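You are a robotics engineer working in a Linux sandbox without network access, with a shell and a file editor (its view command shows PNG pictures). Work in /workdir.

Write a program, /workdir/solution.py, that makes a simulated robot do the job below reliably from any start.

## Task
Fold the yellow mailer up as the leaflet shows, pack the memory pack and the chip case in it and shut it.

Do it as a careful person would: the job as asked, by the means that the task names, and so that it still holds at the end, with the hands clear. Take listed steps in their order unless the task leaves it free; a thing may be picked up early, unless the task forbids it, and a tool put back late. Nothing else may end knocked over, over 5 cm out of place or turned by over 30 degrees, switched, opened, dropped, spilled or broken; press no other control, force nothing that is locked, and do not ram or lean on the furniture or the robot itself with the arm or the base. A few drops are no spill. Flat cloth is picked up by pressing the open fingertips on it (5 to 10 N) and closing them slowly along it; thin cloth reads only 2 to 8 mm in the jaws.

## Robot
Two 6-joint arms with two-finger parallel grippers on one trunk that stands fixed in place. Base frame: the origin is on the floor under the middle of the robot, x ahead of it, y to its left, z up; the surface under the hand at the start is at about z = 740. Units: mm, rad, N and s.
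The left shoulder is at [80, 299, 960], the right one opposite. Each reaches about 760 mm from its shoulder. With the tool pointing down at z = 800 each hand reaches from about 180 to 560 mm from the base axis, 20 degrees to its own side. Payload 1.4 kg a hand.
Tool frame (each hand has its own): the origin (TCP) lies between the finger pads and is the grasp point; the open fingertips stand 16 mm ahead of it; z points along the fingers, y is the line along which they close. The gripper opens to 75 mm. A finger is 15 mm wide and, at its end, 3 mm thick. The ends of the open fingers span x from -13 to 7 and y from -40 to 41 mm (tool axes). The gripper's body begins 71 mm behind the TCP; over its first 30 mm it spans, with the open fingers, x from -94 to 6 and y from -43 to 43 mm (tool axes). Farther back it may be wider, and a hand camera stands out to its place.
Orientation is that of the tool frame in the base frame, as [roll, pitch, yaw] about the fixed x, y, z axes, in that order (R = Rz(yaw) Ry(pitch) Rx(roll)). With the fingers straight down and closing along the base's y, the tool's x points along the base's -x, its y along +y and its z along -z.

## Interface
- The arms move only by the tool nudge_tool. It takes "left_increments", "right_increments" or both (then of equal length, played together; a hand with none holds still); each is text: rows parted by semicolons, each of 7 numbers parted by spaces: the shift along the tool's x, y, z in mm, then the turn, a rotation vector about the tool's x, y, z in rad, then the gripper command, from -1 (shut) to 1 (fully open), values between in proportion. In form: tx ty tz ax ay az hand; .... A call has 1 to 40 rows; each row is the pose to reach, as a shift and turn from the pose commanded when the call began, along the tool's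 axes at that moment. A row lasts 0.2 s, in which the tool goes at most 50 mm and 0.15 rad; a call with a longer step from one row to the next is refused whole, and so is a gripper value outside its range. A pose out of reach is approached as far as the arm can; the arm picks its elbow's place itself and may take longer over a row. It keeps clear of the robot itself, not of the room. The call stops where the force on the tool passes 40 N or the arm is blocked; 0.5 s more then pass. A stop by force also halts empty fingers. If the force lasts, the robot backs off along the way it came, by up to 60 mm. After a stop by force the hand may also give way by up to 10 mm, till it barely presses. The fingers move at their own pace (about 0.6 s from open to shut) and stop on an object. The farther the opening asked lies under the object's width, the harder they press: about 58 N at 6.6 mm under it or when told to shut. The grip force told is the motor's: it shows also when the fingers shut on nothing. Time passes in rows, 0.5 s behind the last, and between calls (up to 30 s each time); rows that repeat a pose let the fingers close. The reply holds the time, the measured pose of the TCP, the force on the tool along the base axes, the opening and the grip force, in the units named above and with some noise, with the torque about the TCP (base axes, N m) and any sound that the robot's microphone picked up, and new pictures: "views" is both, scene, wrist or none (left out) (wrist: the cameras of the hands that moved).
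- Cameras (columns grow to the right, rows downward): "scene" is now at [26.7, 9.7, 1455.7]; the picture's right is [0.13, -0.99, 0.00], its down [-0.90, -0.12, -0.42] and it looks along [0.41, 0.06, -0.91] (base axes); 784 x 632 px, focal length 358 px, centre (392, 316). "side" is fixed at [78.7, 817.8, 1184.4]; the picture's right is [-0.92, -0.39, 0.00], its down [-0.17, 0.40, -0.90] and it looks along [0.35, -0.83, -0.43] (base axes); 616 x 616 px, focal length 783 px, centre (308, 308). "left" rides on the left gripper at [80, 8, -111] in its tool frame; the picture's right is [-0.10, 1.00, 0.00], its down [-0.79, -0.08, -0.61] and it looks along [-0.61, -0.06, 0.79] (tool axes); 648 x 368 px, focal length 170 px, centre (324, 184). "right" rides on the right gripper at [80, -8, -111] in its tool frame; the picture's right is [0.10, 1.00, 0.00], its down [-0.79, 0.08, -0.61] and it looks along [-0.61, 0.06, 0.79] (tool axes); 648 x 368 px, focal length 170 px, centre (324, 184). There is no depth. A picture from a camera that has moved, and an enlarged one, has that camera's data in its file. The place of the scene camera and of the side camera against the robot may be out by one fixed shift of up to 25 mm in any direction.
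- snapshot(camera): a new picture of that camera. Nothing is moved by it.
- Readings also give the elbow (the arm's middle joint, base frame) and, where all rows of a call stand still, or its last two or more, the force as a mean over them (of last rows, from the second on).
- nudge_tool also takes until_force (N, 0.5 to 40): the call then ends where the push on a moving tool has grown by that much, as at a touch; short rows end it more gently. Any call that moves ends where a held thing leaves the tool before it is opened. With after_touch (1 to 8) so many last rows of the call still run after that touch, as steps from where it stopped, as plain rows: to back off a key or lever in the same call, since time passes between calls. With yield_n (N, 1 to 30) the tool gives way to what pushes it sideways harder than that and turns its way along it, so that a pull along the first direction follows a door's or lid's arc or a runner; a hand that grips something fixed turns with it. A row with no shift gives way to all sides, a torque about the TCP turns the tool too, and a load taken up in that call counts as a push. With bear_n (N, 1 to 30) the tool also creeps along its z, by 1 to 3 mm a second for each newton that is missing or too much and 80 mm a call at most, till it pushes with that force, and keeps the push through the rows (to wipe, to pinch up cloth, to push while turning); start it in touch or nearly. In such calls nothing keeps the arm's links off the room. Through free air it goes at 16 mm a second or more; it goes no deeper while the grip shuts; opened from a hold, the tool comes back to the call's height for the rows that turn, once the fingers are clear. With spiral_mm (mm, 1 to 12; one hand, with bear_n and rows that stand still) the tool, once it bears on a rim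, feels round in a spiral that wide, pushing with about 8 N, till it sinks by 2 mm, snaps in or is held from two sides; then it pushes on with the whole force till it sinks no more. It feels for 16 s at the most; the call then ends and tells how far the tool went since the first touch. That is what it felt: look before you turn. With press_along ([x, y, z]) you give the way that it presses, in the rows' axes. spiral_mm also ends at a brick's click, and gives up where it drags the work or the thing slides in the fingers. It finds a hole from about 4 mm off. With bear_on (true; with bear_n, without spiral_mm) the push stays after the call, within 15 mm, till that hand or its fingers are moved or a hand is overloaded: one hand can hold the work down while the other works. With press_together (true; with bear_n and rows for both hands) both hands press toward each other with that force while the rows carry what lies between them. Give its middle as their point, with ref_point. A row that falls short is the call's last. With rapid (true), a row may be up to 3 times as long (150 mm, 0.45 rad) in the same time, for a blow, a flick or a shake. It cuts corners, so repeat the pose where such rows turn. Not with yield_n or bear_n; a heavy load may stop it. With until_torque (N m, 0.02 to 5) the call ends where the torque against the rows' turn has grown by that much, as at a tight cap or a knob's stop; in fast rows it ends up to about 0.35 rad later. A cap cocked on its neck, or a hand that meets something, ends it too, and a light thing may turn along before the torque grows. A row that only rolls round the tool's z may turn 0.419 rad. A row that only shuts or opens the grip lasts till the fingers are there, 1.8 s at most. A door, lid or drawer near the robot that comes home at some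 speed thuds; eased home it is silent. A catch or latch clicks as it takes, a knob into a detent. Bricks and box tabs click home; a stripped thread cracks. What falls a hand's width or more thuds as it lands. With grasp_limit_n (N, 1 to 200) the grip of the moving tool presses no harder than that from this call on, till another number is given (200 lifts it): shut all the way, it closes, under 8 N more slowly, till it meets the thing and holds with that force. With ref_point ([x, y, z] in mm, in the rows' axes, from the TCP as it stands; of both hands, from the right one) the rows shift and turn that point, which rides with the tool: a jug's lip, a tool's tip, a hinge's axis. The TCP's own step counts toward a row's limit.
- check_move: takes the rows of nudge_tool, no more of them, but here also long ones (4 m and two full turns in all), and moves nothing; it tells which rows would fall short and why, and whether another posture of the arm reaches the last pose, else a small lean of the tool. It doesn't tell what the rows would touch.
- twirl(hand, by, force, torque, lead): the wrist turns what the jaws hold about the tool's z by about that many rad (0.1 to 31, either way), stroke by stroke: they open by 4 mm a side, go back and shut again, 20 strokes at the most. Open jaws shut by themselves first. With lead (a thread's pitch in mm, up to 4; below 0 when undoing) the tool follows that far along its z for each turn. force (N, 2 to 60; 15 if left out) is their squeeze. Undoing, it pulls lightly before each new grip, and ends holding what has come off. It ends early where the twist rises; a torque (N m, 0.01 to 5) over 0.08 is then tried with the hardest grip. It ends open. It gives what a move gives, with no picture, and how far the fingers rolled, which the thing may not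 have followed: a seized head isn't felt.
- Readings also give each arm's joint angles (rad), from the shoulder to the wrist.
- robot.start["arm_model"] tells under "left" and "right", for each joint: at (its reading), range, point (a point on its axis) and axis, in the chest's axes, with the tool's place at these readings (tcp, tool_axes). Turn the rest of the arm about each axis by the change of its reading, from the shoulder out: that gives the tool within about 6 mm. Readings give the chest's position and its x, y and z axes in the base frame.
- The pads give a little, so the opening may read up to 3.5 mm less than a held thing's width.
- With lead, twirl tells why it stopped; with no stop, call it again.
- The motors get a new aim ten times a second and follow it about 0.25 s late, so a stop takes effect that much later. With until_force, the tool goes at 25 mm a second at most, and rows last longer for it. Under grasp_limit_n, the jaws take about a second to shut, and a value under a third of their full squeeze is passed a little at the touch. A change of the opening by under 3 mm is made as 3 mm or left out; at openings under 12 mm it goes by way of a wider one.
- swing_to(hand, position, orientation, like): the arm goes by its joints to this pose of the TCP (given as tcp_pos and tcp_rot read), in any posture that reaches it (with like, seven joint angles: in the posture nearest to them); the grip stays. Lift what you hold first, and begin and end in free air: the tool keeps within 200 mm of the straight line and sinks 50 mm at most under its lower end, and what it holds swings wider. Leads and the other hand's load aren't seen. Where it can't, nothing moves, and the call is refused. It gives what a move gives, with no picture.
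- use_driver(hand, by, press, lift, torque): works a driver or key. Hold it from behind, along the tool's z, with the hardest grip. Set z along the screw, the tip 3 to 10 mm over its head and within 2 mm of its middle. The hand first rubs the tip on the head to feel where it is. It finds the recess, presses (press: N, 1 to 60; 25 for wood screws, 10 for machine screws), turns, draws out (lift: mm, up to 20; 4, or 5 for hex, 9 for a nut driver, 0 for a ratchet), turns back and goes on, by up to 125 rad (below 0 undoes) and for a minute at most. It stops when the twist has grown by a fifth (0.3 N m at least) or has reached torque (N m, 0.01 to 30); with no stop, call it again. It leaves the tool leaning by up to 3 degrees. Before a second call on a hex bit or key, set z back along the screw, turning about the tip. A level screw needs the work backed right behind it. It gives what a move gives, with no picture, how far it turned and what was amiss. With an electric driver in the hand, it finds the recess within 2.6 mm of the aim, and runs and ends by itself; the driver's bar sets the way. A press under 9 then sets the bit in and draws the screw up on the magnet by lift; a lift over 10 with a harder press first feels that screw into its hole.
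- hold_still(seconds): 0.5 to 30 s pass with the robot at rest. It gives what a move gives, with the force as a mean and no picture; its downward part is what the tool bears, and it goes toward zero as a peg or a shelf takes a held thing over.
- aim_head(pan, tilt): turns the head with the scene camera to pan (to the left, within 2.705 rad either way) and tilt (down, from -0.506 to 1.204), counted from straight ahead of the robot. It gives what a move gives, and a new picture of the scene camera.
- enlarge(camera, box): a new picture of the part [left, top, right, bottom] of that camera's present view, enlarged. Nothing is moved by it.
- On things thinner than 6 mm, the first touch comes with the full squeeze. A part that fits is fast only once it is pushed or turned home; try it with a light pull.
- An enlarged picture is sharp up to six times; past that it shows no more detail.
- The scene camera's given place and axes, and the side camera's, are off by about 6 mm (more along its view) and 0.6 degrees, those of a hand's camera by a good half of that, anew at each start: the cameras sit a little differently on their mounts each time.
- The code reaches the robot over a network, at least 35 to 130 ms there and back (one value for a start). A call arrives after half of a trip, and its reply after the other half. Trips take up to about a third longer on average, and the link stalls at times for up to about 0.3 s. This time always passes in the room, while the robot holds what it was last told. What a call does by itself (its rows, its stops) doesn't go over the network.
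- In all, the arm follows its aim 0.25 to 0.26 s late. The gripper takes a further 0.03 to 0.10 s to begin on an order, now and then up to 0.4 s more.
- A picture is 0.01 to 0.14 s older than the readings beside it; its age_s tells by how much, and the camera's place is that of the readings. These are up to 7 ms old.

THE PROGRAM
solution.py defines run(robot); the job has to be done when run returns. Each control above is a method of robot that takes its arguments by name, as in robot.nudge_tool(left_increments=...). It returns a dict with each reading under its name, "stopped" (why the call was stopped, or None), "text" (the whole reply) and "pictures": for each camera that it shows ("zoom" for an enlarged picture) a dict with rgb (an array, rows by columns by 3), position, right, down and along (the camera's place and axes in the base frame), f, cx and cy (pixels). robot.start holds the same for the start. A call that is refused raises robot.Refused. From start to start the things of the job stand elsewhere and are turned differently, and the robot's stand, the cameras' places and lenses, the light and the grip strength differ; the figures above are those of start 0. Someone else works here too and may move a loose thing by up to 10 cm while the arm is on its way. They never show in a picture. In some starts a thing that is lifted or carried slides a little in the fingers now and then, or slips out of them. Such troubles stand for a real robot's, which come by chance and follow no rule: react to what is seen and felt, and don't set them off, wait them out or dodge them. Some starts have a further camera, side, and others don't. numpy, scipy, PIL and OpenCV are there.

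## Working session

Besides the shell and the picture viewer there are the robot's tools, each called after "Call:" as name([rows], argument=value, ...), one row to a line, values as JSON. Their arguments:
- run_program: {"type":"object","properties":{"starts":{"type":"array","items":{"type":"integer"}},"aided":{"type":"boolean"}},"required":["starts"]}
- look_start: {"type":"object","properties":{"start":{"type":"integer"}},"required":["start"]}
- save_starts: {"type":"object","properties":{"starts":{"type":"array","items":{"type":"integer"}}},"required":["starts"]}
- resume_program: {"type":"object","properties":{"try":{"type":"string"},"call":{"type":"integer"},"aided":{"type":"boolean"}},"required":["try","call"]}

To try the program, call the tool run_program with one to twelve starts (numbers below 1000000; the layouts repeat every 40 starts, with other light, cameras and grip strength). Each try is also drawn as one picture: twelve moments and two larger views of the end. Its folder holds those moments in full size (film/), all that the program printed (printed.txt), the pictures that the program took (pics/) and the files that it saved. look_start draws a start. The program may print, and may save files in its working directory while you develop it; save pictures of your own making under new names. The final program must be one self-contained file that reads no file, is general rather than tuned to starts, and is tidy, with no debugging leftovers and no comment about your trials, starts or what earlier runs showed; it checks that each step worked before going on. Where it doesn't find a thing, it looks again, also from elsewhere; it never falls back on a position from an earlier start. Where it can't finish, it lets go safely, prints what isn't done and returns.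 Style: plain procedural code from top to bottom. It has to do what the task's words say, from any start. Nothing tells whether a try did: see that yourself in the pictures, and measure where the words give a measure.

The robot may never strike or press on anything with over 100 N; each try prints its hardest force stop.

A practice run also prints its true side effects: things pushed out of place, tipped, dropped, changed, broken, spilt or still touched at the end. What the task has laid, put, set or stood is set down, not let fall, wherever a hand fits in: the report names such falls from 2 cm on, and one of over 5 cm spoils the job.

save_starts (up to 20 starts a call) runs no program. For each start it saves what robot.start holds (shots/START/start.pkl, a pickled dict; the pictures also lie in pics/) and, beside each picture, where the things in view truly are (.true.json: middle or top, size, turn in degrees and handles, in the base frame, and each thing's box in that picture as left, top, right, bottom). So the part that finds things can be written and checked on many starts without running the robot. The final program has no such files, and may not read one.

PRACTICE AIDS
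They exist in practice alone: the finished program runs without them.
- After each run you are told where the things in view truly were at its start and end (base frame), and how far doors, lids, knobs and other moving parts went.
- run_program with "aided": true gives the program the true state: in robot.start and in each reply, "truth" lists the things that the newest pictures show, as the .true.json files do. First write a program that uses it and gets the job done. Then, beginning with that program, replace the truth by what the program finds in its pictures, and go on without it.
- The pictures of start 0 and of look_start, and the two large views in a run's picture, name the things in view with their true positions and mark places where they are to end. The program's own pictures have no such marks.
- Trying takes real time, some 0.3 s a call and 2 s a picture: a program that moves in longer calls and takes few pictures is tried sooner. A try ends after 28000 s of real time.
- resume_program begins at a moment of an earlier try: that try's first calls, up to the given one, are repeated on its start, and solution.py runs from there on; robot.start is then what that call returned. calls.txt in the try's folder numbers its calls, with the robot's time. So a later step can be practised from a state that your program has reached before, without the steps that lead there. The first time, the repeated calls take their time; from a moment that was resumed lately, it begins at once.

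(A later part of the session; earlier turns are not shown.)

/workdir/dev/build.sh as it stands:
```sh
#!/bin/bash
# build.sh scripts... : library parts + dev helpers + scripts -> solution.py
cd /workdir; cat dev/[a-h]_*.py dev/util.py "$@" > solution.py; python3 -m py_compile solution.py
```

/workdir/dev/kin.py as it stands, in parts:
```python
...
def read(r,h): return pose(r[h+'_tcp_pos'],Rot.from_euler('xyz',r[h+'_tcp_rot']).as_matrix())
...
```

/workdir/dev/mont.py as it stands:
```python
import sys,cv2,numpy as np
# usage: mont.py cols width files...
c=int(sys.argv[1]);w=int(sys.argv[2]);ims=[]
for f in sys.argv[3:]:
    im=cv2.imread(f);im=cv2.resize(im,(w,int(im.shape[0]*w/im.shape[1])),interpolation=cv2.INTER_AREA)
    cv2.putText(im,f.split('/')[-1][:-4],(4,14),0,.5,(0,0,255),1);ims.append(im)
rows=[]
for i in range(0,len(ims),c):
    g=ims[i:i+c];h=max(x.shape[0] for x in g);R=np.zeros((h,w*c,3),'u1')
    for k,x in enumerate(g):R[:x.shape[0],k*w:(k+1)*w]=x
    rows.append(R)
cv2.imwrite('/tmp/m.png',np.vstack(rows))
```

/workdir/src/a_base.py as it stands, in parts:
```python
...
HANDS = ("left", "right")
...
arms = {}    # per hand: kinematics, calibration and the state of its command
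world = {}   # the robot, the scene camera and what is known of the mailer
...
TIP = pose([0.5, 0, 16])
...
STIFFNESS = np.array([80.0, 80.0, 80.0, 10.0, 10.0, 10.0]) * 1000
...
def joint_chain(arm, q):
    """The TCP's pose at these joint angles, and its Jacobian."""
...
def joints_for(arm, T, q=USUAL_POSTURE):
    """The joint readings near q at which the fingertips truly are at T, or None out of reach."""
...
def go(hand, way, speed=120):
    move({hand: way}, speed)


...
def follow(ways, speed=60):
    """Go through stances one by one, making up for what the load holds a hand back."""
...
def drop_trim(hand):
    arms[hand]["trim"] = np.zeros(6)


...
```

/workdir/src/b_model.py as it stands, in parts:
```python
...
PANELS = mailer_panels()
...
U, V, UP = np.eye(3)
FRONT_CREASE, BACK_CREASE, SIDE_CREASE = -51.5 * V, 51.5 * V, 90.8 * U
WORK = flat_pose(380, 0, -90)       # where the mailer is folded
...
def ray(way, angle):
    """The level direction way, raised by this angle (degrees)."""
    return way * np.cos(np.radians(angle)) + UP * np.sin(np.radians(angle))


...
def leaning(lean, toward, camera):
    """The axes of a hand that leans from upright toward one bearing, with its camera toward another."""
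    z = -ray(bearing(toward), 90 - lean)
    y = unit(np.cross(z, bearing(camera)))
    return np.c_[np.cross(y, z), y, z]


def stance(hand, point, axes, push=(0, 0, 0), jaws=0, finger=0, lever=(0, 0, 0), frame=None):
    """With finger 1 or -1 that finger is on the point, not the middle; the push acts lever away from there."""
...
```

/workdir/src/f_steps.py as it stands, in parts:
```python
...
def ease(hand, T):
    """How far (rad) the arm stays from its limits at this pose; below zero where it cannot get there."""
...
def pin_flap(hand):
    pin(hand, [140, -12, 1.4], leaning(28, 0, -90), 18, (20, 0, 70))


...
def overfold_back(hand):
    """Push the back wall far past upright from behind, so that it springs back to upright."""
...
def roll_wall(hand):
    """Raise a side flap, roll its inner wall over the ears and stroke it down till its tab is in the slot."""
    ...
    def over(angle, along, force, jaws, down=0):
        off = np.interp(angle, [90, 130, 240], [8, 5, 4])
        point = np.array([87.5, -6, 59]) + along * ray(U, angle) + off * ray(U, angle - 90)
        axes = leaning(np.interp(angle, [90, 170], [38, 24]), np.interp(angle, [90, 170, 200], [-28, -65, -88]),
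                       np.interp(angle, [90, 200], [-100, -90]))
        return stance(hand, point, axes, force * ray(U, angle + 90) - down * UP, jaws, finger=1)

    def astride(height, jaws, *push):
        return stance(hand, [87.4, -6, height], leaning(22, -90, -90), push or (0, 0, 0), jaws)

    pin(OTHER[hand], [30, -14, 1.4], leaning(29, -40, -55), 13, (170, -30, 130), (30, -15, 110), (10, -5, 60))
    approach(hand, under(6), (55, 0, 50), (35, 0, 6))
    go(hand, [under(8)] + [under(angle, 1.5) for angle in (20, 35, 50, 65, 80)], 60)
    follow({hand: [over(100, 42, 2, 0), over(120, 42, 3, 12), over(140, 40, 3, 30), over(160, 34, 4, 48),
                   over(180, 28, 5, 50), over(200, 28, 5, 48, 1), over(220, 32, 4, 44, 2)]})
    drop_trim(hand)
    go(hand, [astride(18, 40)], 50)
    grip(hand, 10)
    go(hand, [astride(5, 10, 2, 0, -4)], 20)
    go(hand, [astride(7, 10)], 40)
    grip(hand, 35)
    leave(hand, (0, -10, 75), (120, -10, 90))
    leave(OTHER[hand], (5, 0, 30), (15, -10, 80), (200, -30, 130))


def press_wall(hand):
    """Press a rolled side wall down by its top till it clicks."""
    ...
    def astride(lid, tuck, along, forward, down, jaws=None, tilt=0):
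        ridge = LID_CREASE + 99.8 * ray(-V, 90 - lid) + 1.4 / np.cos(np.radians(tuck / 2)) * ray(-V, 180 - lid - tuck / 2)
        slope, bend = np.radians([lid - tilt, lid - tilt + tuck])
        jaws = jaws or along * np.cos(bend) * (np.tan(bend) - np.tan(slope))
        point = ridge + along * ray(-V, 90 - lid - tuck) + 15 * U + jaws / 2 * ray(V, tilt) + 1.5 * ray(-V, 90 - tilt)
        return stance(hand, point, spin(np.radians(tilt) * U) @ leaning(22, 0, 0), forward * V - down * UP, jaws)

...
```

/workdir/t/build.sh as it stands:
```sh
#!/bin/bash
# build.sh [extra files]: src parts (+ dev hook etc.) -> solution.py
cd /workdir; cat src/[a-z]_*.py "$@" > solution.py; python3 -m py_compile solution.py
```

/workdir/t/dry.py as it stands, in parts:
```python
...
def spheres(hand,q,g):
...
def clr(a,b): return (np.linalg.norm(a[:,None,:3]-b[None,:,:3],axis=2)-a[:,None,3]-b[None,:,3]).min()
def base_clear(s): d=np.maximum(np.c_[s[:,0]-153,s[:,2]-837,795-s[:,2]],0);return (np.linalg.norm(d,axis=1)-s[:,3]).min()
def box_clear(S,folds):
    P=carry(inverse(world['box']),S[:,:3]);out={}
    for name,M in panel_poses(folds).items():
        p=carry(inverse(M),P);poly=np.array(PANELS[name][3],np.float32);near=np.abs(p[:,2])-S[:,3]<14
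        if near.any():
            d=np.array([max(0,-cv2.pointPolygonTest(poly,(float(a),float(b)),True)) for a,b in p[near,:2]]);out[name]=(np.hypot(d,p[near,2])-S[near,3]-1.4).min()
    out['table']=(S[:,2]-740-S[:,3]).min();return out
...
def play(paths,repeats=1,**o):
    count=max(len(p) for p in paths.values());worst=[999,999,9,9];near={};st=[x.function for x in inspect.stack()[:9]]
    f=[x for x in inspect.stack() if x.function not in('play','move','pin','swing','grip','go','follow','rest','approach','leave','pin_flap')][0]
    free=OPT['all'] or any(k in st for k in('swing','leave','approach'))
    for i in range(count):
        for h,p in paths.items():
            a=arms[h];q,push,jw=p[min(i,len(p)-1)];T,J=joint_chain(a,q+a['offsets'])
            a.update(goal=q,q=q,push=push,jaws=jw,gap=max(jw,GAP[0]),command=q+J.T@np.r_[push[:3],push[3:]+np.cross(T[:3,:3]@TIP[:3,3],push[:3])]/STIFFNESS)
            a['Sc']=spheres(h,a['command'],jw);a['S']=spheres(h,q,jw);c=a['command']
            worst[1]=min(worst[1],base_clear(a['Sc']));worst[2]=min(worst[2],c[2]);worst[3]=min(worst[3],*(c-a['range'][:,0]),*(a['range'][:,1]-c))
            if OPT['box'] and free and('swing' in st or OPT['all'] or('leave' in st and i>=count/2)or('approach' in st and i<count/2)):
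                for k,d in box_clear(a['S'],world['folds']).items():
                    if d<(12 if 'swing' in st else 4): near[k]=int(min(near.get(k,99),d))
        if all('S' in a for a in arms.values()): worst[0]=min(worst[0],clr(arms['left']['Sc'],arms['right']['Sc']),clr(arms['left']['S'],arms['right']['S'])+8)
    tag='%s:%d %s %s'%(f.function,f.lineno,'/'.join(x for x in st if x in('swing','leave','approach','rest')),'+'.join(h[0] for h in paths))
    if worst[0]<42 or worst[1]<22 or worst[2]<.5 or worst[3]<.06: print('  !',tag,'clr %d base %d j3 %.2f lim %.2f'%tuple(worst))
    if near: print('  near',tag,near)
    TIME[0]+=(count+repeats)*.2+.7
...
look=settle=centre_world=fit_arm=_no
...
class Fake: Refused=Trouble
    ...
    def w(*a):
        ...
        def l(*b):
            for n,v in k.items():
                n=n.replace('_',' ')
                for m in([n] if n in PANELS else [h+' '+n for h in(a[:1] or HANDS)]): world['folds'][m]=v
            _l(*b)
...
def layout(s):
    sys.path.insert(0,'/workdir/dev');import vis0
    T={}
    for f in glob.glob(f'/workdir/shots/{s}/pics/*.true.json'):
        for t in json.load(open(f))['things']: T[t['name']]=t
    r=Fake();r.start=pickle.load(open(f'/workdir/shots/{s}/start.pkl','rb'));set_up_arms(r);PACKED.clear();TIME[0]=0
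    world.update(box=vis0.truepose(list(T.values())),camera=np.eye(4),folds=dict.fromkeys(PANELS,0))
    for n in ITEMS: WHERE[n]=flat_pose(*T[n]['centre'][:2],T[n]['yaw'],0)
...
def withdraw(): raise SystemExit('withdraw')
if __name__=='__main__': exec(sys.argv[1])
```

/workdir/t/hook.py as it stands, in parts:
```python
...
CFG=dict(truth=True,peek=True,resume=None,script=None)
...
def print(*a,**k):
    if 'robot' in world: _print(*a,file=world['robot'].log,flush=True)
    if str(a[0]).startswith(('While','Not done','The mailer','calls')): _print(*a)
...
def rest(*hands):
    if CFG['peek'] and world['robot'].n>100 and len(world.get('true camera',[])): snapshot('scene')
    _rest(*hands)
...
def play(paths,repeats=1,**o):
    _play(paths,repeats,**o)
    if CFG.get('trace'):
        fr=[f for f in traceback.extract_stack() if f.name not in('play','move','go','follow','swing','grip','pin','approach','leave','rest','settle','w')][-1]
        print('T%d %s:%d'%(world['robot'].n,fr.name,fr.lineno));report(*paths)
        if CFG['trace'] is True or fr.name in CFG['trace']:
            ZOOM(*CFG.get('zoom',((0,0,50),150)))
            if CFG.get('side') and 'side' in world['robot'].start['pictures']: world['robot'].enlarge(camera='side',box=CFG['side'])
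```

Call:
resume_program(try="083_start0", call=281, aided=true)

```text
start 0: the program ran to its end; ended at 627 s after 47 calls; force stops 0; side effects: none; picture: runs/084_start0/film.png
truly, at the start (base frame, mm): yellow mailer middle [307.0, 136.0, 741.0], turned -78.0 degrees; memory pack middle [353.0, 393.0, 748.0], turned -169.0 degrees; yellow mailer inside top [311.0, 137.0, 743.0], turned -78.0 degrees; chip case middle [372.0, -271.0, 748.0], turned -11.0 degrees; yellow mailer left wall top middle [276.0, 286.0, 741.0], turned to -0.0 degrees (shut 90.0, open 0.0); yellow mailer left inner wall middle [269.0, 317.0, 741.0], turned to -0.0 degrees (shut 90.0, open 0.0); yellow mailer left outer wall middle [283.0, 254.0, 741.0], turned to -0.0 degrees (shut 90.0, open 0.0); yellow mailer right front ear middle [252.0, 12.0, 741.0], turned to -0.0 degrees (shut 90.0, open 0.0); yellow mailer right wall top middle [339.0, -14.0, 741.0], turned to -0.0 degrees (shut 90.0, open 0.0); yellow mailer right outer wall middle [332.0, 18.0, 741.0], turned to -0.0 degrees (shut 90.0, open 0.0); yellow mailer right inner wall middle [345.0, -45.0, 741.0], turned to -0.0 degrees (shut 90.0, open 0.0); yellow mailer left front ear middle [207.0, 227.0, 741.0], turned to -0.0 degrees (shut 90.0, open 0.0); yellow mailer left back ear middle [363.0, 260.0, 741.0], turned to 0.0 degrees (shut 90.0, open 0.0); yellow mailer front wall middle [228.0, 120.0, 741.0], turned to 0.0 degrees (shut 90.0, open 0.0); yellow mailer right back ear middle [408.0, 45.0, 741.0], turned to 0.0 degrees (shut 90.0, open 0.0); yellow mailer left lid wing middle [444.0, 268.0, 741.0], turned to 0.0 degrees (shut 90.0, open 0.0)
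truly, at the end (base frame, mm): yellow mailer middle [388.0, 6.0, 741.0], turned -85.0 degrees; memory pack middle [353.0, 393.0, 748.0], turned -169.0 degrees; yellow mailer inside top [392.0, 6.0, 743.0], turned -85.0 degrees; chip case middle [410.0, -371.0, 748.0], turned 0.0 degrees; yellow mailer right inner wall middle [397.0, -110.0, 819.0], turned to 1.5 degrees (shut 90.0, open 0.0); yellow mailer right wall top middle [398.0, -122.0, 789.0], turned to 61.8 degrees (shut 90.0, open 0.0); yellow mailer left lid wing middle [430.0, 110.0, 851.0], turned to -1.3 degrees (shut 90.0, open 0.0); yellow mailer left wall top middle [381.0, 93.0, 801.0], turned to 86.4 degrees (shut 90.0, open 0.0); yellow mailer left front ear middle [351.0, 91.0, 770.0], turned to 89.4 degrees (shut 90.0, open 0.0); yellow mailer left outer wall middle [381.0, 96.0, 771.0], turned to 89.5 degrees (shut 90.0, open 0.0)
truly, parts that move: yellow mailer left wall top turns from 90 (shut) to 0 (open) degrees: -0 at the start, -0 to 88.2 on the way, 86.4 at the end; yellow mailer left inner wall turns from 90 (shut) to 0 (open) degrees: -0 at the start, -0 to 109.2 on the way, 92.9 at the end; yellow mailer left outer wall turns from 90 (shut) to 0 (open) degrees: -0 at the start, -0.2 to 90.6 on the way, 89.5 at the end; yellow mailer right front ear turns from 90 (shut) to 0 (open) degrees: -0 at the start, -19.8 to 154.2 on the way, 88.4 at the end; yellow mailer right wall top turns from 90 (shut) to 0 (open) degrees: -0 at the start, -0.1 to 105.9 on the way, 61.8 at the end; yellow mailer right outer wall turns from 90 (shut) to 0 (open) degrees: -0 at the start, -0.1 to 90.4 on the way, 49.2 at the end; yellow mailer right inner wall turns from 90 (shut) to 0 (open) degrees: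 -0 at the start, -3.6 to 14.5 on the way, 1.5 at the end; yellow mailer left front ear turns from 90 (shut) to 0 (open) degrees: -0 at the start, -19.8 to 156.1 on the way, 89.4 at the end
calls 328 clock 626.8 clicks 1
```

```bash
cd /workdir && cut -c1-200 runs/084_start0/log.txt; ls runs/084_start0/pics/*.png | tr '\n' ' '; python3 dev/mont.py 4 400 $(ls runs/084_start0/pics/*zoom.png | sed -n 5,16p)
```

```text
T282 roll_wall:939
    left goal [-200.   -44.   131.4] is [-200.2  -44.1  132.2] F [-1.4  6.5  1.3] gap 0.0
   Z283 [0.3 0.4] -0.4 tilt 0 
T284 roll_wall:939
    left goal [-30.  -14.   10.4] is [-31.7 -13.9   9. ] F [-4.  -3.1  2.4] gap 0.0
   Z285 [-0.9  3.6] -2.2 tilt 0 
T286 roll_wall:939
    left goal [-30.  -14.    1.4] is [-31.2 -13.    2.5] F [-0.4  1.4 20. ] gap 0.0
   Z287 [-0.9  4.4] -2.8 tilt 0 
T288 roll_wall:940
    right goal [253.7  -8.   56.3] is [255.3  -9.3  51.5] F [-0.9 -4.   1.1] gap 0.0
   Z289 [-0.7  4.4] -2.9 tilt 0 
T290 roll_wall:940
    right goal [233.7  -8.   12.3] is [234.5 -13.4   8.6] F [ 1.  -1.6  3.3] gap 0.0
   Z291 [-0.7  4.4] -2.9 tilt 0 
T292 roll_wall:941
    right goal [114.5  -8.  105.5] is [111.6 -10.5 106.1] F [ 2.4  3.6 -2.7] gap 0.0
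   Z293 [-0.7  4.4] -2.9 tilt 0 ro=68 rt=18 ri=7
T294 roll_wall:942
    right goal [ 87.3  -6.  101.6] is [ 82.6  -7.9 103.6] F [ 2.4 -0.7 -2.8] gap 0.0
   Z295 [-0.7  4.4] -2.9 tilt 0 ro=85 rt=17 ri=6
T296 roll_wall:942
    right goal [76.7 -6.7 95.4] is [70.7 -5.9 98.1] F [ 4.  -2.1 -0.4] gap 11.5
   Z297 [-0.7  4.6] -2.9 tilt 0 ro=90 rt=24 ri=10
T298 roll_wall:942
    right goal [73.9 -7.3 83. ] is [73.4 -4.8 83.9] F [ 4.5 -4.9  2.9] gap 30.5
   Z299 [-0.7  4.6] -2.8 tilt 0 ro=90 rt=39 ri=12
T300 roll_wall:942
    right goal [80.3 -7.5 68.9] is [91.6  0.6 71.2] F [ 8.4 -3.8  6.1] gap 48.0
   Z301 [-1.7  6.4] -1.6 tilt 0 ro=90 rt=46 ri=11
T302 roll_wall:942
    right goal [84.2 -6.8 59.9] is [105.4   4.9  63.8] F [12.  -3.7  9.8] gap 50.4
   Z303 [-2.4  7.4] -0.9 tilt 0 ro=82 rt=79 ri=8
T304 roll_wall:942
    right goal [83.7 -6.  53.2] is [109.2  13.6  62.9] F [16.5 -1.6 14.6] gap 46.1
   Z305 [-6.3 12.9] 3.2 tilt 0 ro=70 rt=92 ri=7
T306 roll_wall:942
    right goal [82.3 -6.  41.3] is [108.1  12.2  56.3] F [14.4  0.2 25.7] gap 41.8
   Z307 [-6.3 13.1] 3.2 tilt 0 ro=69 rt=101 ri=4
T308 roll_wall:945
    right goal [87.4 -6.  18. ] is [108.4  16.8  56. ] F [ 11.9 -11.3  27. ] gap 39.4
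   Z309 [-7.2 13.8] 3.8 tilt 0 ro=69 rt=102
T310 roll_wall:946
    right goal [87.4 -6.  18. ] is [93.7 20.  58.3] F [ 8.4 -7.7 25.9] gap 9.6
   Z311 [-7.2 13.6] 4.0 tilt 0 ro=68 rt=103
T312 roll_wall:947
    right goal [87.4 -6.   5. ] is [96.7 16.2 50.9] F [ 6.4 -9.4 37.7] gap 9.6
   Z313 [-7.5 13.6] 4.1 tilt 0 ro=68 rt=106 ri=-4
T314 roll_wall:948
    right goal [87.4 -6.   7. ] is [93.4 20.2 58. ] F [ 5.6 -4.7 26. ] gap 9.8
   Z315 [-7.5 13.8] 4.1 tilt 0 ro=68 rt=106 ri=-4
T316 roll_wall:949
    right goal [87.4 -6.   7. ] is [104.   20.3  58.8] F [10.2 -4.5 26. ] gap 33.8
   Z317 [-7.8 14.1] 4.3 tilt 0 ro=68 rt=106 ri=-3
T318 roll_wall:950
    right goal [207.4 -16.   97. ] is [208.4 -17.9  94.7] F [-3.7  5.3 -0.6] gap 34.8
   Z319 [-8.  14.3] 4.4 tilt 0 ro=68 rt=62
T321 roll_wall:950
    right goal [ 478.2 -145.5  190. ] is [ 478.7 -145.4  190.9] F [-2.4 -0.2 -4.3] gap 0.0
   Z322 [-7.7 14.2] 4.3 tilt 0 ro=49 rt=62
T323 roll_wall:951
    left goal [-230.   -44.   131.4] is [-230.9  -42.   131.2] F [ 1.6  0.2 -3.4] gap 0.0
   Z324 [-8.  12.3] 4.7 tilt 0 ro=49 rt=62
T326 roll_wall:951
    left goal [-481.8 -146.2  190. ] is [-482.7 -146.4  191.2] F [ 4.3 -4.  -2.4] gap 0.0
   Z327 [-7.9 12.2] 4.7 tilt 0 ro=49 rt=62
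L328 626s [roll the left side wall] [388.1   5.9] -85.3 moved [-7.9 12.2] 4.7  fr=88 ba=88 li=6 lfe=89 lbe=89 lo=90 lt=86 li=93 rfe=88 rbe=89 ro=49 rt=62
calls 328 clock 626.8 clicks 1
runs/084_start0/pics/329_zoom.png runs/084_start0/pics/331_zoom.png runs/084_start0/pics/333_zoom.png runs/084_start0/pics/335_zoom.png runs/084_start0/pics/337_zoom.png runs/084_start0/pics/339_zoom.png runs/084_start0/pics/341_zoom.png runs/084_start0/pics/343_zoom.png runs/084_start0/pics/345_zoom.png runs/084_start0/pics/347_zoom.png runs/084_start0/pics/350_zoom.png runs/084_start0/pics/352_zoom.png runs/084_start0/pics/354_zoom.png runs/084_start0/pics/356_zoom.png runs/084_start0/pics/358_zoom.png runs/084_start0/pics/360_zoom.png runs/084_start0/pics/362_zoom.png runs/084_start0/pics/364_zoom.png runs/084_start0/pics/366_zoom.png runs/084_start0/pics/368_zoom.png runs/084_start0/pics/369_scene.png runs/084_start0/pics/371_zoom.png runs/084_start0/pics/373_zoom.png runs/084_start0/pics/374_scene.png runs/084_start0/pics/376_zoom.png runs/084_start0/pics/377_zoom.png 
```

View /tmp/m.png

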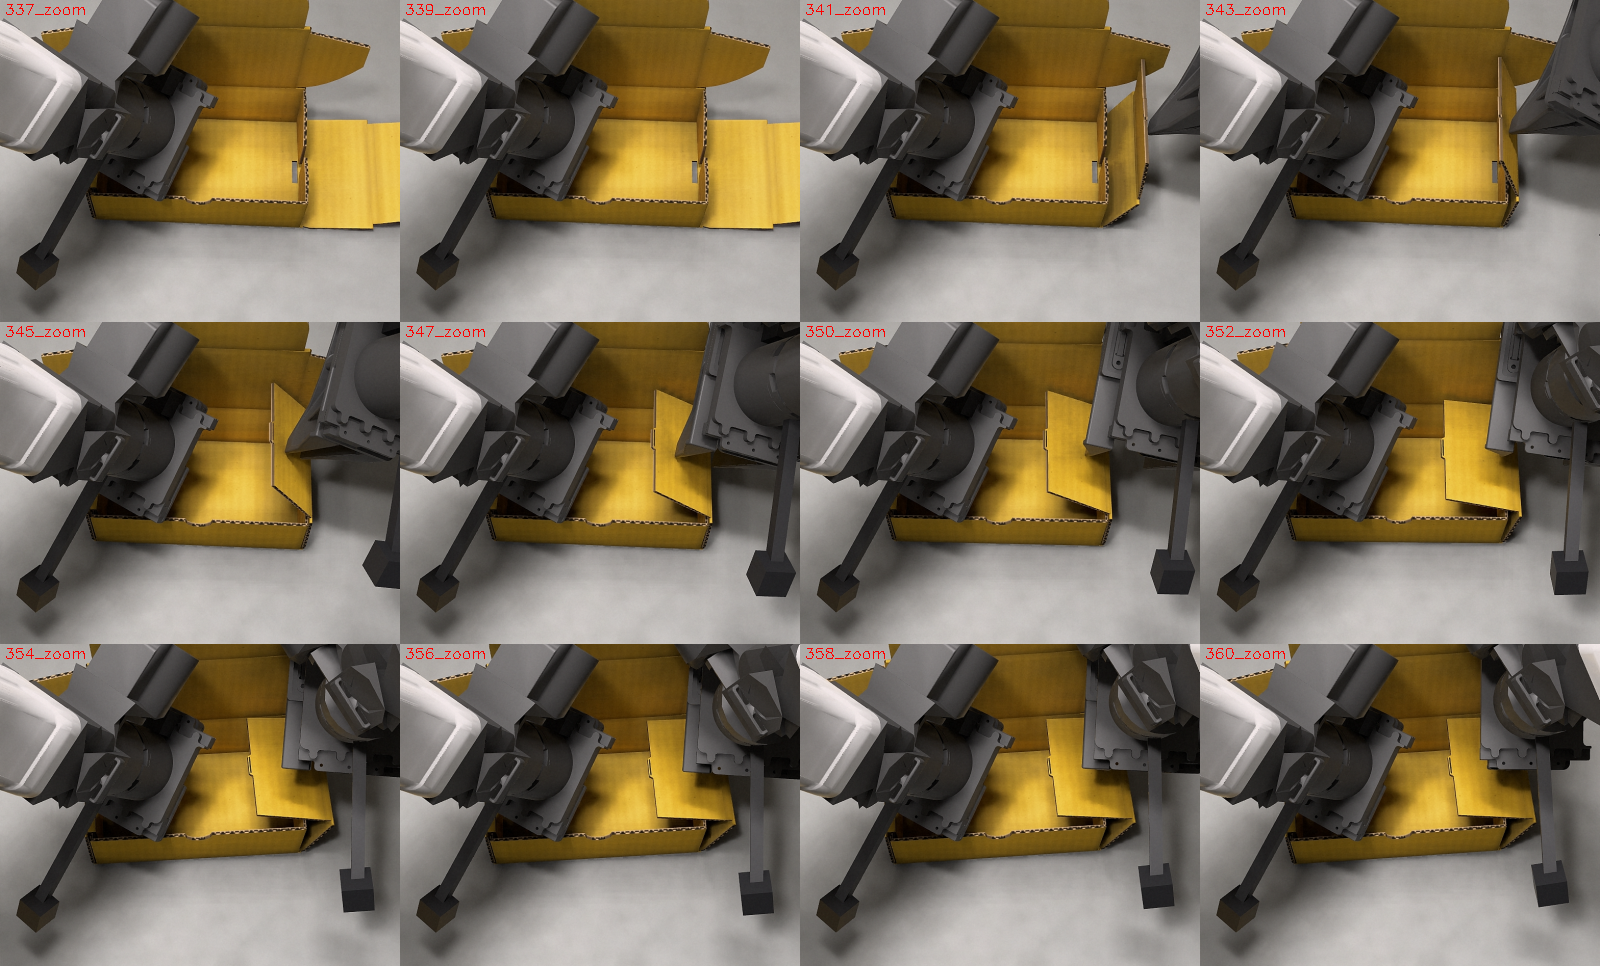

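```bash
cd /workdir && python3 - <<'EOF'
s=open('src/f_steps.py').read()
old=s[s.index("    follow({hand: [over(100, 42, 2, 0)"):s.index("    drop_trim(hand)\n    go(hand, [astride(18, 40)], 50)")]
new='''    follow({hand: [over(100, 46, 1.5, 0), over(120, 46, 2.6, 22), over(135, 46, 3.6, 42), over(150, 46, 4, 60),
                   over(165, 45, 4.2, 72), over(180, 44, 4.2, 74), over(200, 42, 4.2, 72, 1), over(220, 40, 4, 58, 2)]})
'''
open('src/f_steps.py','w').write(s.replace(old,new))
EOF
python3 t/dry.py "layout(3);get_ready();fold_tray();fill_and_shut()" | grep -v drag
cat > /tmp/c.py <<'EOF'
def _s():
    CFG['trace']=['roll_wall']
    roll_wall('right');look()
    CFG['trace']=False
    press_wall('right');look()
CFG.update(resume='083_start0/ck_281.pkl',script=_s)
EOF
t/build.sh t/hook.py /tmp/c.py
cat > t/tr.py <<'EOF'
# compact view of a traced log
import sys,re,glob
d=sorted(glob.glob('/workdir/runs/*_start*'))[-1] if len(sys.argv)<2 else sys.argv[1]
t=open(d+'/log.txt').read()
t=re.sub(r'\n\s+(left|right) goal',lambda m:' '+m[1][0]+' g',t);t=re.sub(r'\n\s+Z\d+',' |',t);t=t.replace(' tilt 0','');t=re.sub(r' +',' ',t).replace('[ ','[').replace(' ]',']')
print(d);print('\n'.join(l[:230] for l in t.split('\n')))
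EOF
```

```text
  parked memory pack [405. 370.]
  ! roll_wall:288  l clr 36 base 71 j3 2.12 lim 0.92
  ! roll_wall:288  l clr 29 base 62 j3 2.07 lim 0.96
  ! roll_wall:288  l clr 32 base 56 j3 2.08 lim 0.96
  ! roll_wall:291  l clr 41 base 63 j3 2.05 lim 0.98
  ! roll_wall:288  r clr 36 base 71 j3 2.12 lim 0.92
  ! roll_wall:288  r clr 29 base 62 j3 2.07 lim 0.96
  ! roll_wall:288  r clr 32 base 56 j3 2.08 lim 0.96
  ! roll_wall:291  r clr 41 base 63 j3 2.05 lim 0.98
  ! roll_wall:294  r clr 41 base 64 j3 2.06 lim 0.99
  ! roll_wall:295  r clr 41 base 70 j3 2.06 lim 1.00
  ! l:69 leave r clr 41 base 70 j3 2.00 lim 0.82
```

Call:
resume_program(try="083_start0", call=281, aided=true)

```text
start 0: the program ran to its end; ended at 648 s after 60 calls; force stops 0; side effects: none; picture: runs/085_start0/film.png
truly, at the start (base frame, mm): yellow mailer middle [307.0, 136.0, 741.0], turned -78.0 degrees; memory pack middle [353.0, 393.0, 748.0], turned -169.0 degrees; yellow mailer inside top [311.0, 137.0, 743.0], turned -78.0 degrees; chip case middle [372.0, -271.0, 748.0], turned -11.0 degrees; yellow mailer left wall top middle [276.0, 286.0, 741.0], turned to -0.0 degrees (shut 90.0, open 0.0); yellow mailer left inner wall middle [269.0, 317.0, 741.0], turned to -0.0 degrees (shut 90.0, open 0.0); yellow mailer left outer wall middle [283.0, 254.0, 741.0], turned to -0.0 degrees (shut 90.0, open 0.0); yellow mailer right front ear middle [252.0, 12.0, 741.0], turned to -0.0 degrees (shut 90.0, open 0.0); yellow mailer right wall top middle [339.0, -14.0, 741.0], turned to -0.0 degrees (shut 90.0, open 0.0); yellow mailer right outer wall middle [332.0, 18.0, 741.0], turned to -0.0 degrees (shut 90.0, open 0.0); yellow mailer right inner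 wall middle [345.0, -45.0, 741.0], turned to -0.0 degrees (shut 90.0, open 0.0); yellow mailer left front ear middle [207.0, 227.0, 741.0], turned to -0.0 degrees (shut 90.0, open 0.0); yellow mailer left back ear middle [363.0, 260.0, 741.0], turned to 0.0 degrees (shut 90.0, open 0.0); yellow mailer front wall middle [228.0, 120.0, 741.0], turned to 0.0 degrees (shut 90.0, open 0.0); yellow mailer right back ear middle [408.0, 45.0, 741.0], turned to 0.0 degrees (shut 90.0, open 0.0); yellow mailer left lid wing middle [444.0, 268.0, 741.0], turned to 0.0 degrees (shut 90.0, open 0.0)
truly, at the end (base frame, mm): yellow mailer middle [392.0, 8.0, 741.0], turned -81.0 degrees; memory pack middle [353.0, 393.0, 748.0], turned -169.0 degrees; yellow mailer inside top [396.0, 8.0, 743.0], turned -81.0 degrees; chip case middle [410.0, -371.0, 748.0], turned 0.0 degrees; yellow mailer left lid wing middle [425.0, 115.0, 851.0], turned to -1.3 degrees (shut 90.0, open 0.0); yellow mailer left wall top middle [378.0, 94.0, 801.0], turned to 86.4 degrees (shut 90.0, open 0.0); yellow mailer left front ear middle [348.0, 89.0, 770.0], turned to 89.4 degrees (shut 90.0, open 0.0); yellow mailer left outer wall middle [377.0, 97.0, 771.0], turned to 89.5 degrees (shut 90.0, open 0.0)
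truly, parts that move: yellow mailer left wall top turns from 90 (shut) to 0 (open) degrees: -0 at the start, -0 to 86.9 on the way, 86.4 at the end; yellow mailer left inner wall turns from 90 (shut) to 0 (open) degrees: -0 at the start, -0 to 92.9 on the way, 92.9 at the end; yellow mailer left outer wall turns from 90 (shut) to 0 (open) degrees: -0 at the start, -0 to 89.5 on the way, 89.5 at the end; yellow mailer right front ear turns from 90 (shut) to 0 (open) degrees: -0 at the start, -0 to 90.1 on the way, 89.5 at the end; yellow mailer right wall top turns from 90 (shut) to 0 (open) degrees: -0 at the start, -0 to 98.2 on the way, 69.9 at the end; yellow mailer right outer wall turns from 90 (shut) to 0 (open) degrees: -0 at the start, -0 to 90.4 on the way, 89.8 at the end; yellow mailer right inner wall turns from 90 (shut) to 0 (open) degrees: -0 at the start, -0 to 110.7 on the way, 108.3 at the end; yellow mailer left front ear turns from 90 (shut) to 0 (open) degrees: -0 at the start, -0 to 89.4 on the way, 89.4 at the end
calls 341 clock 647.5 clicks 1
```

```bash
cd /workdir && python3 t/tr.py
```

```text
/workdir/runs/085_start0
T282 roll_wall:939 l g [-200. -44. 131.4] is [-200. -44.2 131.9] F [-1.6 6.6 1.3] gap 0.0 | [0.3 0.4] -0.4 
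T284 roll_wall:939 l g [-30. -14. 10.4] is [-32.8 -15.5 9.] F [-4.6 -4. 2.5] gap 0.0 | [-0.5 2.6] -1.5 
T286 roll_wall:939 l g [-30. -14. 1.4] is [-32.7 -14.9 2.4] F [-1.6 0.4 21.1] gap 0.0 | [-0.5 3.2] -1.9 
T288 roll_wall:940 r g [253.7 -8. 56.3] is [255.1 -10.3 51.7] F [-1.2 -4.5 1.1] gap 0.0 | [-0.4 3.3] -1.7 
T290 roll_wall:940 r g [233.7 -8. 12.3] is [234.3 -14.9 8.4] F [0.1 -2.8 3.5] gap 0.0 | [-0.5 3.2] -1.9 
T292 roll_wall:941 r g [114.5 -8. 105.5] is [111.5 -10.7 106.2] F [2.2 3.4 -2.6] gap 0.0 | [-0.5 3.2] -1.9 ro=68 rt=18 ri=7
T294 roll_wall:942 r g [86.7 -6. 105.6] is [84. -7.6 105.7] F [2.1 0.5 -4.6] gap 0.0 | [-0.3 3.2] -1.9 ro=84 rt=17 ri=6
T296 roll_wall:942 r g [79.1 -7.2 96.6] is [72.6 -6.7 99.6] F [4.8 -4.3 -0.1] gap 21.6 | [-0.3 3.2] -1.9 ro=90 rt=24 ri=11
T298 roll_wall:942 r g [77.7 -8. 86.8] is [74.5 -5.8 88.5] F [3.9 -4.6 2.1] gap 42.0 | [-0.3 3.2] -1.9 ro=90 rt=34 ri=12
T300 roll_wall:942 r g [78.5 -8.3 76.9] is [90.5 -1.6 77.4] F [8.9 -4.4 4.8] gap 60.0 | [-1.3 5.2] -0.7 ro=90 rt=40 ri=12
T302 roll_wall:942 r g [80.2 -7.9 66.9] is [96.5 6.3 71.3] F [13. -4.4 8.1] gap 71.0 | [-4.7 10.2] 3.1 ro=90 rt=46 ri=11
T304 roll_wall:942 r g [80.1 -7.2 58.2] is [77.7 -6.9 54.2] F [0.5 -0.2 3.3] gap 74.2 | [-10.3 18.] 8.9 ro=90 rt=90 ri=9
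T306 roll_wall:942 r g [82.5 -6. 48.2] is [79.3 -18.1 44.3] F [2.9 -3. 6.5] gap 74.2 | [-10.3 18.] 8.9 ro=88 rt=98 ri=14
T308 roll_wall:942 r g [83.2 -6. 36.] is [80.5 -11.5 34.7] F [-2.4 0.1 8.6] gap 58.3 | [-10.3 18.] 8.9 ro=88 rt=98 ri=32
T310 roll_wall:945 r g [87.4 -6. 18.] is [78.1 -3.2 20.9] F [0.9 -5.5 4.4] gap 39.8 | [-10.1 18.] 8.9 ro=89 rt=98 ri=54
T312 roll_wall:946 r g [87.4 -6. 18.] is [81.9 -1.8 21.8] F [0.5 -3.5 4.3] gap 10.8 | [-10.1 18.] 8.9 fr=85 ro=90 rt=69 ri=111
T314 roll_wall:947 r g [87.4 -6. 5.] is [83. -2.6 19.8] F [-1. -3.1 20.5] gap 10.6 | [-10.1 18.] 8.9 fr=85 ro=90 rt=70 ri=110
T316 roll_wall:948 r g [87.4 -6. 7.] is [82. -1.7 21.8] F [-0.9 2.3 4.7] gap 10.6 | [-10.1 18.] 8.9 fr=85 ro=90 rt=70 ri=110
T318 roll_wall:949 r g [87.4 -6. 7.] is [82.1 -2.5 21.2] F [-0.1 1.2 3.4] gap 35.5 | [-10.1 18.] 8.9 ro=90 rt=69 ri=109
T320 roll_wall:950 r g [207.4 -16. 97.] is [208. -17.6 96.2] F [-3. 4.6 -1.] gap 35.5 | [-10.1 18.] 8.9 ro=90 rt=69 ri=109
T323 roll_wall:950 r g [478.2 -145.5 190.] is [478.1 -146.1 192.] F [-0.4 0.6 -3.7] gap 0.0 | [-10.1 18.] 8.9 ro=90 rt=69 ri=109
T325 roll_wall:951 l g [-230. -44. 131.4] is [-230.8 -43.8 131.] F [1.8 0.7 -4.1] gap 0.0 | [-9.7 16.] 9.4 ro=90 rt=70 ri=109
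T328 roll_wall:951 l g [-481.8 -146.2 190.] is [-482.2 -146.4 191.3] F [5.9 -2.7 -3.] gap 0.0 | [-9.8 15.8] 9.3 ro=90 rt=70 ri=109
L330 627s [roll the left side wall] [391.7 7.9] -80.7 moved [-9.8 15.8] 9.3 fr=88 ba=88 li=6 lfe=89 lbe=89 lo=90 lt=86 li=93 rfe=90 rbe=90 ro=90 rt=70 ri=109
L341 647s [roll the left side wall] [391.7 7.9] -80.7 moved [0. 0.] -0.0 fr=88 ba=88 li=6 lfe=89 lbe=89 lo=90 lt=86 li=93 rfe=90 rbe=90 ro=90 rt=70 ri=108
calls 341 clock 647.5 clicks 1
```

```bash
cd /workdir && cat > /tmp/r.py <<'EOF'
exec(open('/workdir/t/dry.py').read().split("if __name__")[0])
layout(3);rest(*HANDS);world['box']=WORK
def state(**k):
    for n,v in k.items():
        n=n.replace('_',' ')
        for m in([n] if n in PANELS else [h+' '+n for h in HANDS]): world['folds'][m]=v
def watch(names):
    global play
    def play(paths,repeats=1,**o):
        f=[x for x in inspect.stack() if x.function not in('play','move','pin','swing','grip','go','follow','rest','approach','leave','pin_flap','l')][0]
        near={};w=[999,9,999]
        for i in range(max(len(p) for p in paths.values())):
            for h,p in paths.items():
                a=arms[h];q,push,jw=p[min(i,len(p)-1)];T,J=joint_chain(a,q+a['offsets'])
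                a.update(goal=q,q=q,push=push,jaws=jw,gap=max(jw,2.5),command=q+J.T@np.r_[push[:3],push[3:]+np.cross(T[:3,:3]@TIP[:3,3],push[:3])]/STIFFNESS)
                a['Sc']=spheres(h,a['command'],jw);a['S']=spheres(h,q,jw);c=a['command']
                w[1]=min(w[1],*(c-a['range'][:,0]),*(a['range'][:,1]-c));w[2]=min(w[2],base_clear(a['Sc']))
                for k,d in box_clear(a['S'],world['folds']).items():
                    if any(n in k for n in names) and d<14: near[k]=int(min(near.get(k,99),d))
            w[0]=min(w[0],clr(arms['left']['Sc'],arms['right']['Sc']),clr(arms['left']['S'],arms['right']['S'])+8)
        print('%s:%d'%(f.function,f.lineno),''.join(h[0] for h in paths),'clr %d lim %.2f base %d'%tuple(w),near)
exec(sys.argv[1])
EOF
cp /tmp/r.py t/watch.py
python3 t/watch.py "state(front=88,back=88,lid=6,front_ear=89,back_ear=89,left_outer=90,left_top=90,left_inner=90,right_outer=5);watch(['lid','tuck','wing','front','back','left']);roll_wall('right')"
```

```text
roll_wall:285 l clr 535 lim 0.41 base 119 {}
roll_wall:285 l clr 448 lim 0.76 base 88 {'tuck': 2, 'lid': 1, 'left wing': 10, 'front': 10}
roll_wall:285 l clr 448 lim 0.90 base 59 {'front': 6, 'lid': 1, 'tuck': 3, 'left wing': 13, 'left top': 11, 'left inner': 11, 'left outer': 11}
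roll_wall:286 r clr 261 lim 0.39 base 110 {}
roll_wall:286 r clr 255 lim 0.64 base 103 {}
roll_wall:287 r clr 113 lim 0.63 base 101 {}
roll_wall:288 r clr 86 lim 0.81 base 118 {}
roll_wall:288 r clr 70 lim 0.82 base 105 {}
roll_wall:288 r clr 62 lim 0.83 base 94 {'lid': 12, 'tuck': 5}
roll_wall:288 r clr 53 lim 0.85 base 84 {'lid': 6, 'tuck': -8}
roll_wall:288 r clr 44 lim 0.89 base 78 {'lid': -3, 'tuck': -8, 'right wing': 12}
roll_wall:288 r clr 36 lim 0.92 base 71 {'lid': -7, 'tuck': -10, 'right wing': 6}
roll_wall:288 r clr 29 lim 0.96 base 62 {'lid': -10, 'tuck': -9, 'right wing': -1}
roll_wall:288 r clr 32 lim 0.96 base 56 {'lid': -9, 'tuck': 0, 'right wing': -9}
roll_wall:291 r clr 41 lim 0.98 base 63 {'lid': -10, 'tuck': -1, 'right wing': -10}
roll_wall:292 r clr 42 lim 1.01 base 71 {'lid': -9, 'tuck': -1, 'right front ear': 2, 'right back ear': 2, 'right wing': -9}
roll_wall:293 r clr 42 lim 0.98 base 59 {'lid': -10, 'tuck': -5, 'right front ear': 2, 'right back ear': 2, 'right wing': -10}
roll_wall:294 r clr 41 lim 0.99 base 64 {'lid': -10, 'tuck': -5, 'right front ear': 2, 'right back ear': 2, 'right wing': -10}
roll_wall:295 r clr 41 lim 1.00 base 70 {'lid': -10, 'tuck': -5, 'right wing': -10}
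roll_wall:296 r clr 41 lim 0.82 base 70 {'lid': -10, 'tuck': -9, 'right wing': -10}
roll_wall:296 r clr 200 lim 0.35 base 115 {}
roll_wall:297 l clr 447 lim 0.73 base 74 {'front': 5, 'lid': -2, 'tuck': 0, 'left wing': 6, 'left outer': 11, 'left top': 11, 'left inner': 11}
roll_wall:297 l clr 547 lim 0.35 base 119 {}
```

```bash
cd /workdir && cat > /tmp/o.py <<'EOF'
import sys;sys.argv=['','pass'];exec(open('/workdir/t/watch.py').read())
state(front=88,back=88,lid=7,front_ear=89,back_ear=89,left_outer=90,left_top=90,left_inner=90,right_outer=5)
def S(hand,st):
    a=arms[hand];q=joints_for(a,st.pose)
    if q is None: return None,None
    T,J=joint_chain(a,q+a['offsets']);p=st.push
    c=q+J.T@np.r_[p[:3],p[3:]+np.cross(T[:3,:3]@TIP[:3,3],p[:3])]/STIFFNESS
    return spheres(hand,q,st.jaws),spheres(hand,c,st.jaws)
hand='right'
def over(angle, along, force, jaws, down=0,v0=-14,L=32):
    off = np.interp(angle, [90, 130, 240], [8, 5, 4])
    point = np.array([87.5, v0, 59]) + along * ray(U, angle) + off * ray(U, angle - 90)
    axes = leaning(np.interp(angle, [90, 170], [38, L]), np.interp(angle, [90, 135, 180], [-40, -70, -88]), np.interp(angle, [90, 200], [-100, -90]))
    return stance(hand, point, axes, force * ray(U, angle + 90) - down * UP, jaws, finger=1)
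def astride(height, jaws, *push,v0=-3,L=32):
    return stance(hand, [87.4, v0, height], leaning(L, -90, -90), push or (0, 0, 0), jaws)
way=[over(100, 42, 1.5, 0), over(120, 42, 2.6, 14), over(140, 40, 3.2, 32), over(160, 37, 4, 52),over(180, 34, 4.5, 58), over(200, 32, 4.5, 54, 1), over(220, 32, 4, 44, 2),astride(18,40),astride(5,10,2,0,-4)]
W=[S(hand,w) for w in way]
for w,(a,b) in zip(way,W):
    print({k:int(d) for k,d in box_clear(a,world['folds']).items() if d<16 and k in('lid','tuck','right wing','front','back')},'base %d'%base_clear(b),'ease %.2f'%ease(hand,w.pose))
def score(x,pr=False):
    st=stance('left',[x[0],x[1],1.4],leaning(min(x[2],30),x[3],x[4]),-13*UP);a,b=S('left',st)
    if a is None: return -99
    c={k:d for k,d in box_clear(a,world['folds']).items() if k not in('floor','table')}
    aa=min(min(clr(b,w[1]),clr(a,w[0])+8) for w in W)
    if pr: print(np.round(x),{k:int(d) for k,d in c.items()},'arm',int(aa),'base',int(base_clear(b)))
    return min(min(c.values()),(aa-38))
rng=np.random.default_rng(0)
for x in ([30,-14,29,-40,-55],[40,-10,29,-60,-70],[40,-20,29,-20,-30]):
    x=np.array(x,float);s=score(x,True)
    for i in range(250):
        y=x+rng.normal(size=5)*[3,2,1,5,5]*rng.random();y[2]=min(y[2],30);t=score(y)
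        if t>s: x,s=y,t
    score(x,True)
EOF
python3 /tmp/o.py
```

```text
{} base 94 ease 0.69
{} base 78 ease 0.70
{'tuck': 7} base 62 ease 0.75
{'tuck': 6} base 50 ease 0.79
{'lid': 10, 'tuck': 7} base 43 ease 0.85
{'lid': 9, 'tuck': 9, 'right wing': 15} base 35 ease 0.84
{'lid': 9, 'tuck': 13, 'right wing': 10} base 31 ease 0.83
{'front': 14, 'lid': 1, 'right wing': 1} base 58 ease 0.85
{'front': 7, 'lid': 2, 'right wing': 2} base 45 ease 0.84
[ 30. -14.  29. -40. -55.] {'front': 6, 'back': 32, 'lid': 1, 'tuck': 1, 'left front ear': 15, 'left back ear': 36, 'left wing': 12, 'left outer': 11, 'left top': 11, 'left inner': 11, 'right wing': 79, 'right outer': 115, 'right top': 174, 'right inner': 180} arm 40 base 59
[ 37. -12.  30. -44. -53.] {'front': 4, 'back': 36, 'lid': 5, 'tuck': 9, 'left front ear': 10, 'left back ear': 33, 'left wing': 13, 'left outer': 12, 'left top': 6, 'left inner': 6, 'right wing': 94, 'right outer': 126, 'right top': 185, 'right inner': 191} arm 43 base 58
[ 40. -10.  29. -60. -70.] {'front': 5, 'back': 32, 'lid': 0, 'tuck': 29, 'left front ear': 13, 'left back ear': 42, 'left wing': 9, 'left outer': 12, 'left top': 9, 'left inner': 9, 'right wing': 95, 'right outer': 127, 'right top': 186, 'right inner': 193} arm 35 base 38
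[ 44. -12.  29. -53. -60.] {'front': 4, 'back': 34, 'lid': 4, 'tuck': 12, 'left front ear': 8, 'left back ear': 32, 'left wing': 9, 'left outer': 9, 'left top': 4, 'left inner': 4, 'right wing': 103, 'right outer': 132, 'right top': 191, 'right inner': 198} arm 42 base 49
[ 40. -20.  29. -20. -30.] {'front': 6, 'back': 52, 'lid': 5, 'tuck': -10, 'left front ear': 7, 'left back ear': 26, 'left wing': 27, 'left outer': 6, 'left top': 1, 'left inner': 1, 'right wing': 110, 'right outer': 130, 'right top': 189, 'right inner': 196} arm 44 base 102
[ 41. -17.  29. -28. -27.] {'front': 5, 'lid': 12, 'tuck': 2, 'left front ear': 8, 'left back ear': 27, 'left wing': 35, 'left outer': 7, 'left top': 2, 'left inner': 2, 'right wing': 106, 'right outer': 132, 'right top': 191, 'right inner': 197} arm 40 base 102
```

```bash
cd /workdir && cat > /tmp/o2.py <<'EOF'
import sys;sys.argv=['','pass'];exec(open('/tmp/o.py').read().split("hand='right'")[0])
state(front=50,back=38,lid=0,front_ear=0,back_ear=0,outer=0,top=0,inner=0)
hand='right'
def behind(angle, u, along, off, lean=45, toward=12, force=0,cam=-90):
    point = u * U + BACK_CREASE + along * ray(V, angle) + off * ray(V, angle - 90)
    return stance(hand, point, leaning(lean, toward, cam), force * ray(V, angle + 90))
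def show(*a,at=None,**k):
    w=behind(*a,**k);world['folds']['back']=a[0] if at is None else at;s,c=S(hand,w)
    if s is None: print(a,'unreachable');return
    print(a,{k:int(d) for k,d in box_clear(s,world['folds']).items() if d<20},'ease %.2f'%ease(hand,w.pose))
if __name__=='__main__':
  for u in(165,140,120,100,80,58): show(42,u,108,22+4*(u>150),58,-10,at=39)
  for st in [(58, 56, 108, 14, 56, -5, 0.7), (70, 54, 108, 10, 52, 0, 1), (85, 50, 110, 7, 48, 10, 1.3),(100, 40, 110, 7, 45, 12, 1.5), (115, 40, 105, 7, 45, 12, 1.7), (130, 40, 100, 6, 45, 12, 2),(148,40,100,4,45,12,6),(148,40,72,4,45,12,8)]: show(*st)
  print()
  for cam in(-90,-60,-30):
   for st in [(58, 56, 108, 8, 56, 10, 0.7), (70, 54, 108, 7, 52, 15, 1), (85, 50, 110, 7, 48, 25, 1.3),(100, 40, 100, 7, 45, 25, 1.5), (115, 40, 90, 7, 45, 20, 1.7), (130, 40, 80, 6, 45, 12, 2)]: show(*st,cam=cam)
   print()
EOF
python3 /tmp/o2.py
```

```text
(42, 165, 108, 26, 58, -10) {} ease 0.54
(42, 140, 108, 22, 58, -10) {'right wing': 13} ease 0.55
(42, 120, 108, 22, 58, -10) {'right wing': 2} ease 0.56
(42, 100, 108, 22, 58, -10) {'right wing': -4} ease 0.58
(42, 80, 108, 22, 58, -10) {'lid': 7, 'right wing': -5} ease 0.59
(42, 58, 108, 22, 58, -10) {'lid': -4, 'tuck': 18, 'right wing': -9} ease 0.61
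(58, 56, 108, 14, 56, -5, 0.7) {'lid': -2, 'tuck': 18, 'right wing': -7} ease 0.61
(70, 54, 108, 10, 52, 0, 1) {'lid': -4, 'tuck': 12, 'right wing': -8} ease 0.66
(85, 50, 110, 7, 48, 10, 1.3) {'lid': 0, 'tuck': 8, 'right wing': 2} ease 0.63
(100, 40, 110, 7, 45, 12, 1.5) {'lid': 0, 'right wing': 11} ease 0.69
(115, 40, 105, 7, 45, 12, 1.7) {'lid': 0} ease 0.76
(130, 40, 100, 6, 45, 12, 2) {'lid': 0} ease 0.76
(148, 40, 100, 4, 45, 12, 6) {'lid': 0} ease 0.76
(148, 40, 72, 4, 45, 12, 8) {'back': 7, 'lid': 0} ease 0.76

(58, 56, 108, 8, 56, 10, 0.7) {'lid': -3, 'tuck': 15, 'right wing': -6} ease 0.45
(70, 54, 108, 7, 52, 15, 1) {'lid': -1, 'tuck': 10, 'right wing': -2} ease 0.33
(85, 50, 110, 7, 48, 25, 1.3) {'lid': 0, 'tuck': 15, 'right wing': 9} ease 0.09
(100, 40, 100, 7, 45, 25, 1.5) {'lid': 0} ease 0.34
(115, 40, 90, 7, 45, 20, 1.7) {'lid': 1} ease 0.62
(130, 40, 80, 6, 45, 12, 2) {'back': 17, 'lid': 0} ease 0.76

(58, 56, 108, 8, 56, 10, 0.7) {'lid': -3, 'tuck': 9, 'right wing': -5} ease 0.45
(70, 54, 108, 7, 52, 15, 1) {'lid': -2, 'tuck': 9, 'right wing': -4} ease 0.33
(85, 50, 110, 7, 48, 25, 1.3) {'lid': 0, 'tuck': 13, 'right wing': 9} ease 0.08
(100, 40, 100, 7, 45, 25, 1.5) {'lid': 0} ease 0.33
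(115, 40, 90, 7, 45, 20, 1.7) {'lid': 1} ease 0.62
(130, 40, 80, 6, 45, 12, 2) {'back': 18, 'lid': 0} ease 0.76

(58, 56, 108, 8, 56, 10, 0.7) {'lid': -4, 'tuck': 0, 'right wing': -6} ease 0.49
(70, 54, 108, 7, 52, 15, 1) {'lid': -2, 'tuck': 4, 'right wing': -6} ease 0.36
(85, 50, 110, 7, 48, 25, 1.3) {'lid': 0, 'tuck': 11, 'right wing': 7} ease 0.12
(100, 40, 100, 7, 45, 25, 1.5) {'lid': 1} ease 0.35
(115, 40, 90, 7, 45, 20, 1.7) {'lid': 1} ease 0.63
(130, 40, 80, 6, 45, 12, 2) {'back': 18, 'lid': 0} ease 0.77
```

```bash
cd /workdir && cat >> t/hook.py <<'EOF'
_go=go
def go(hand,way,speed=120):
    if CFG.get('split') and traceback.extract_stack()[-2].name in CFG['split']:
        for w in way: _go(hand,[w],speed)
    else: _go(hand,way,speed)
EOF
sed -i "s/'settle','w')\]\[-1\]/'settle','w','_go')][-1]/" t/hook.py
cat > /tmp/c.py <<'EOF'
def _s():
    pin_flap('left')
    CFG.update(trace=['overfold_back'],split=['overfold_back'],zoom=((40,80,70),130))
    overfold_back('right')
CFG.update(resume='083_start7/ck_135.pkl',script=_s)
EOF
t/build.sh t/hook.py /tmp/c.py
```

```text
(no output)
```

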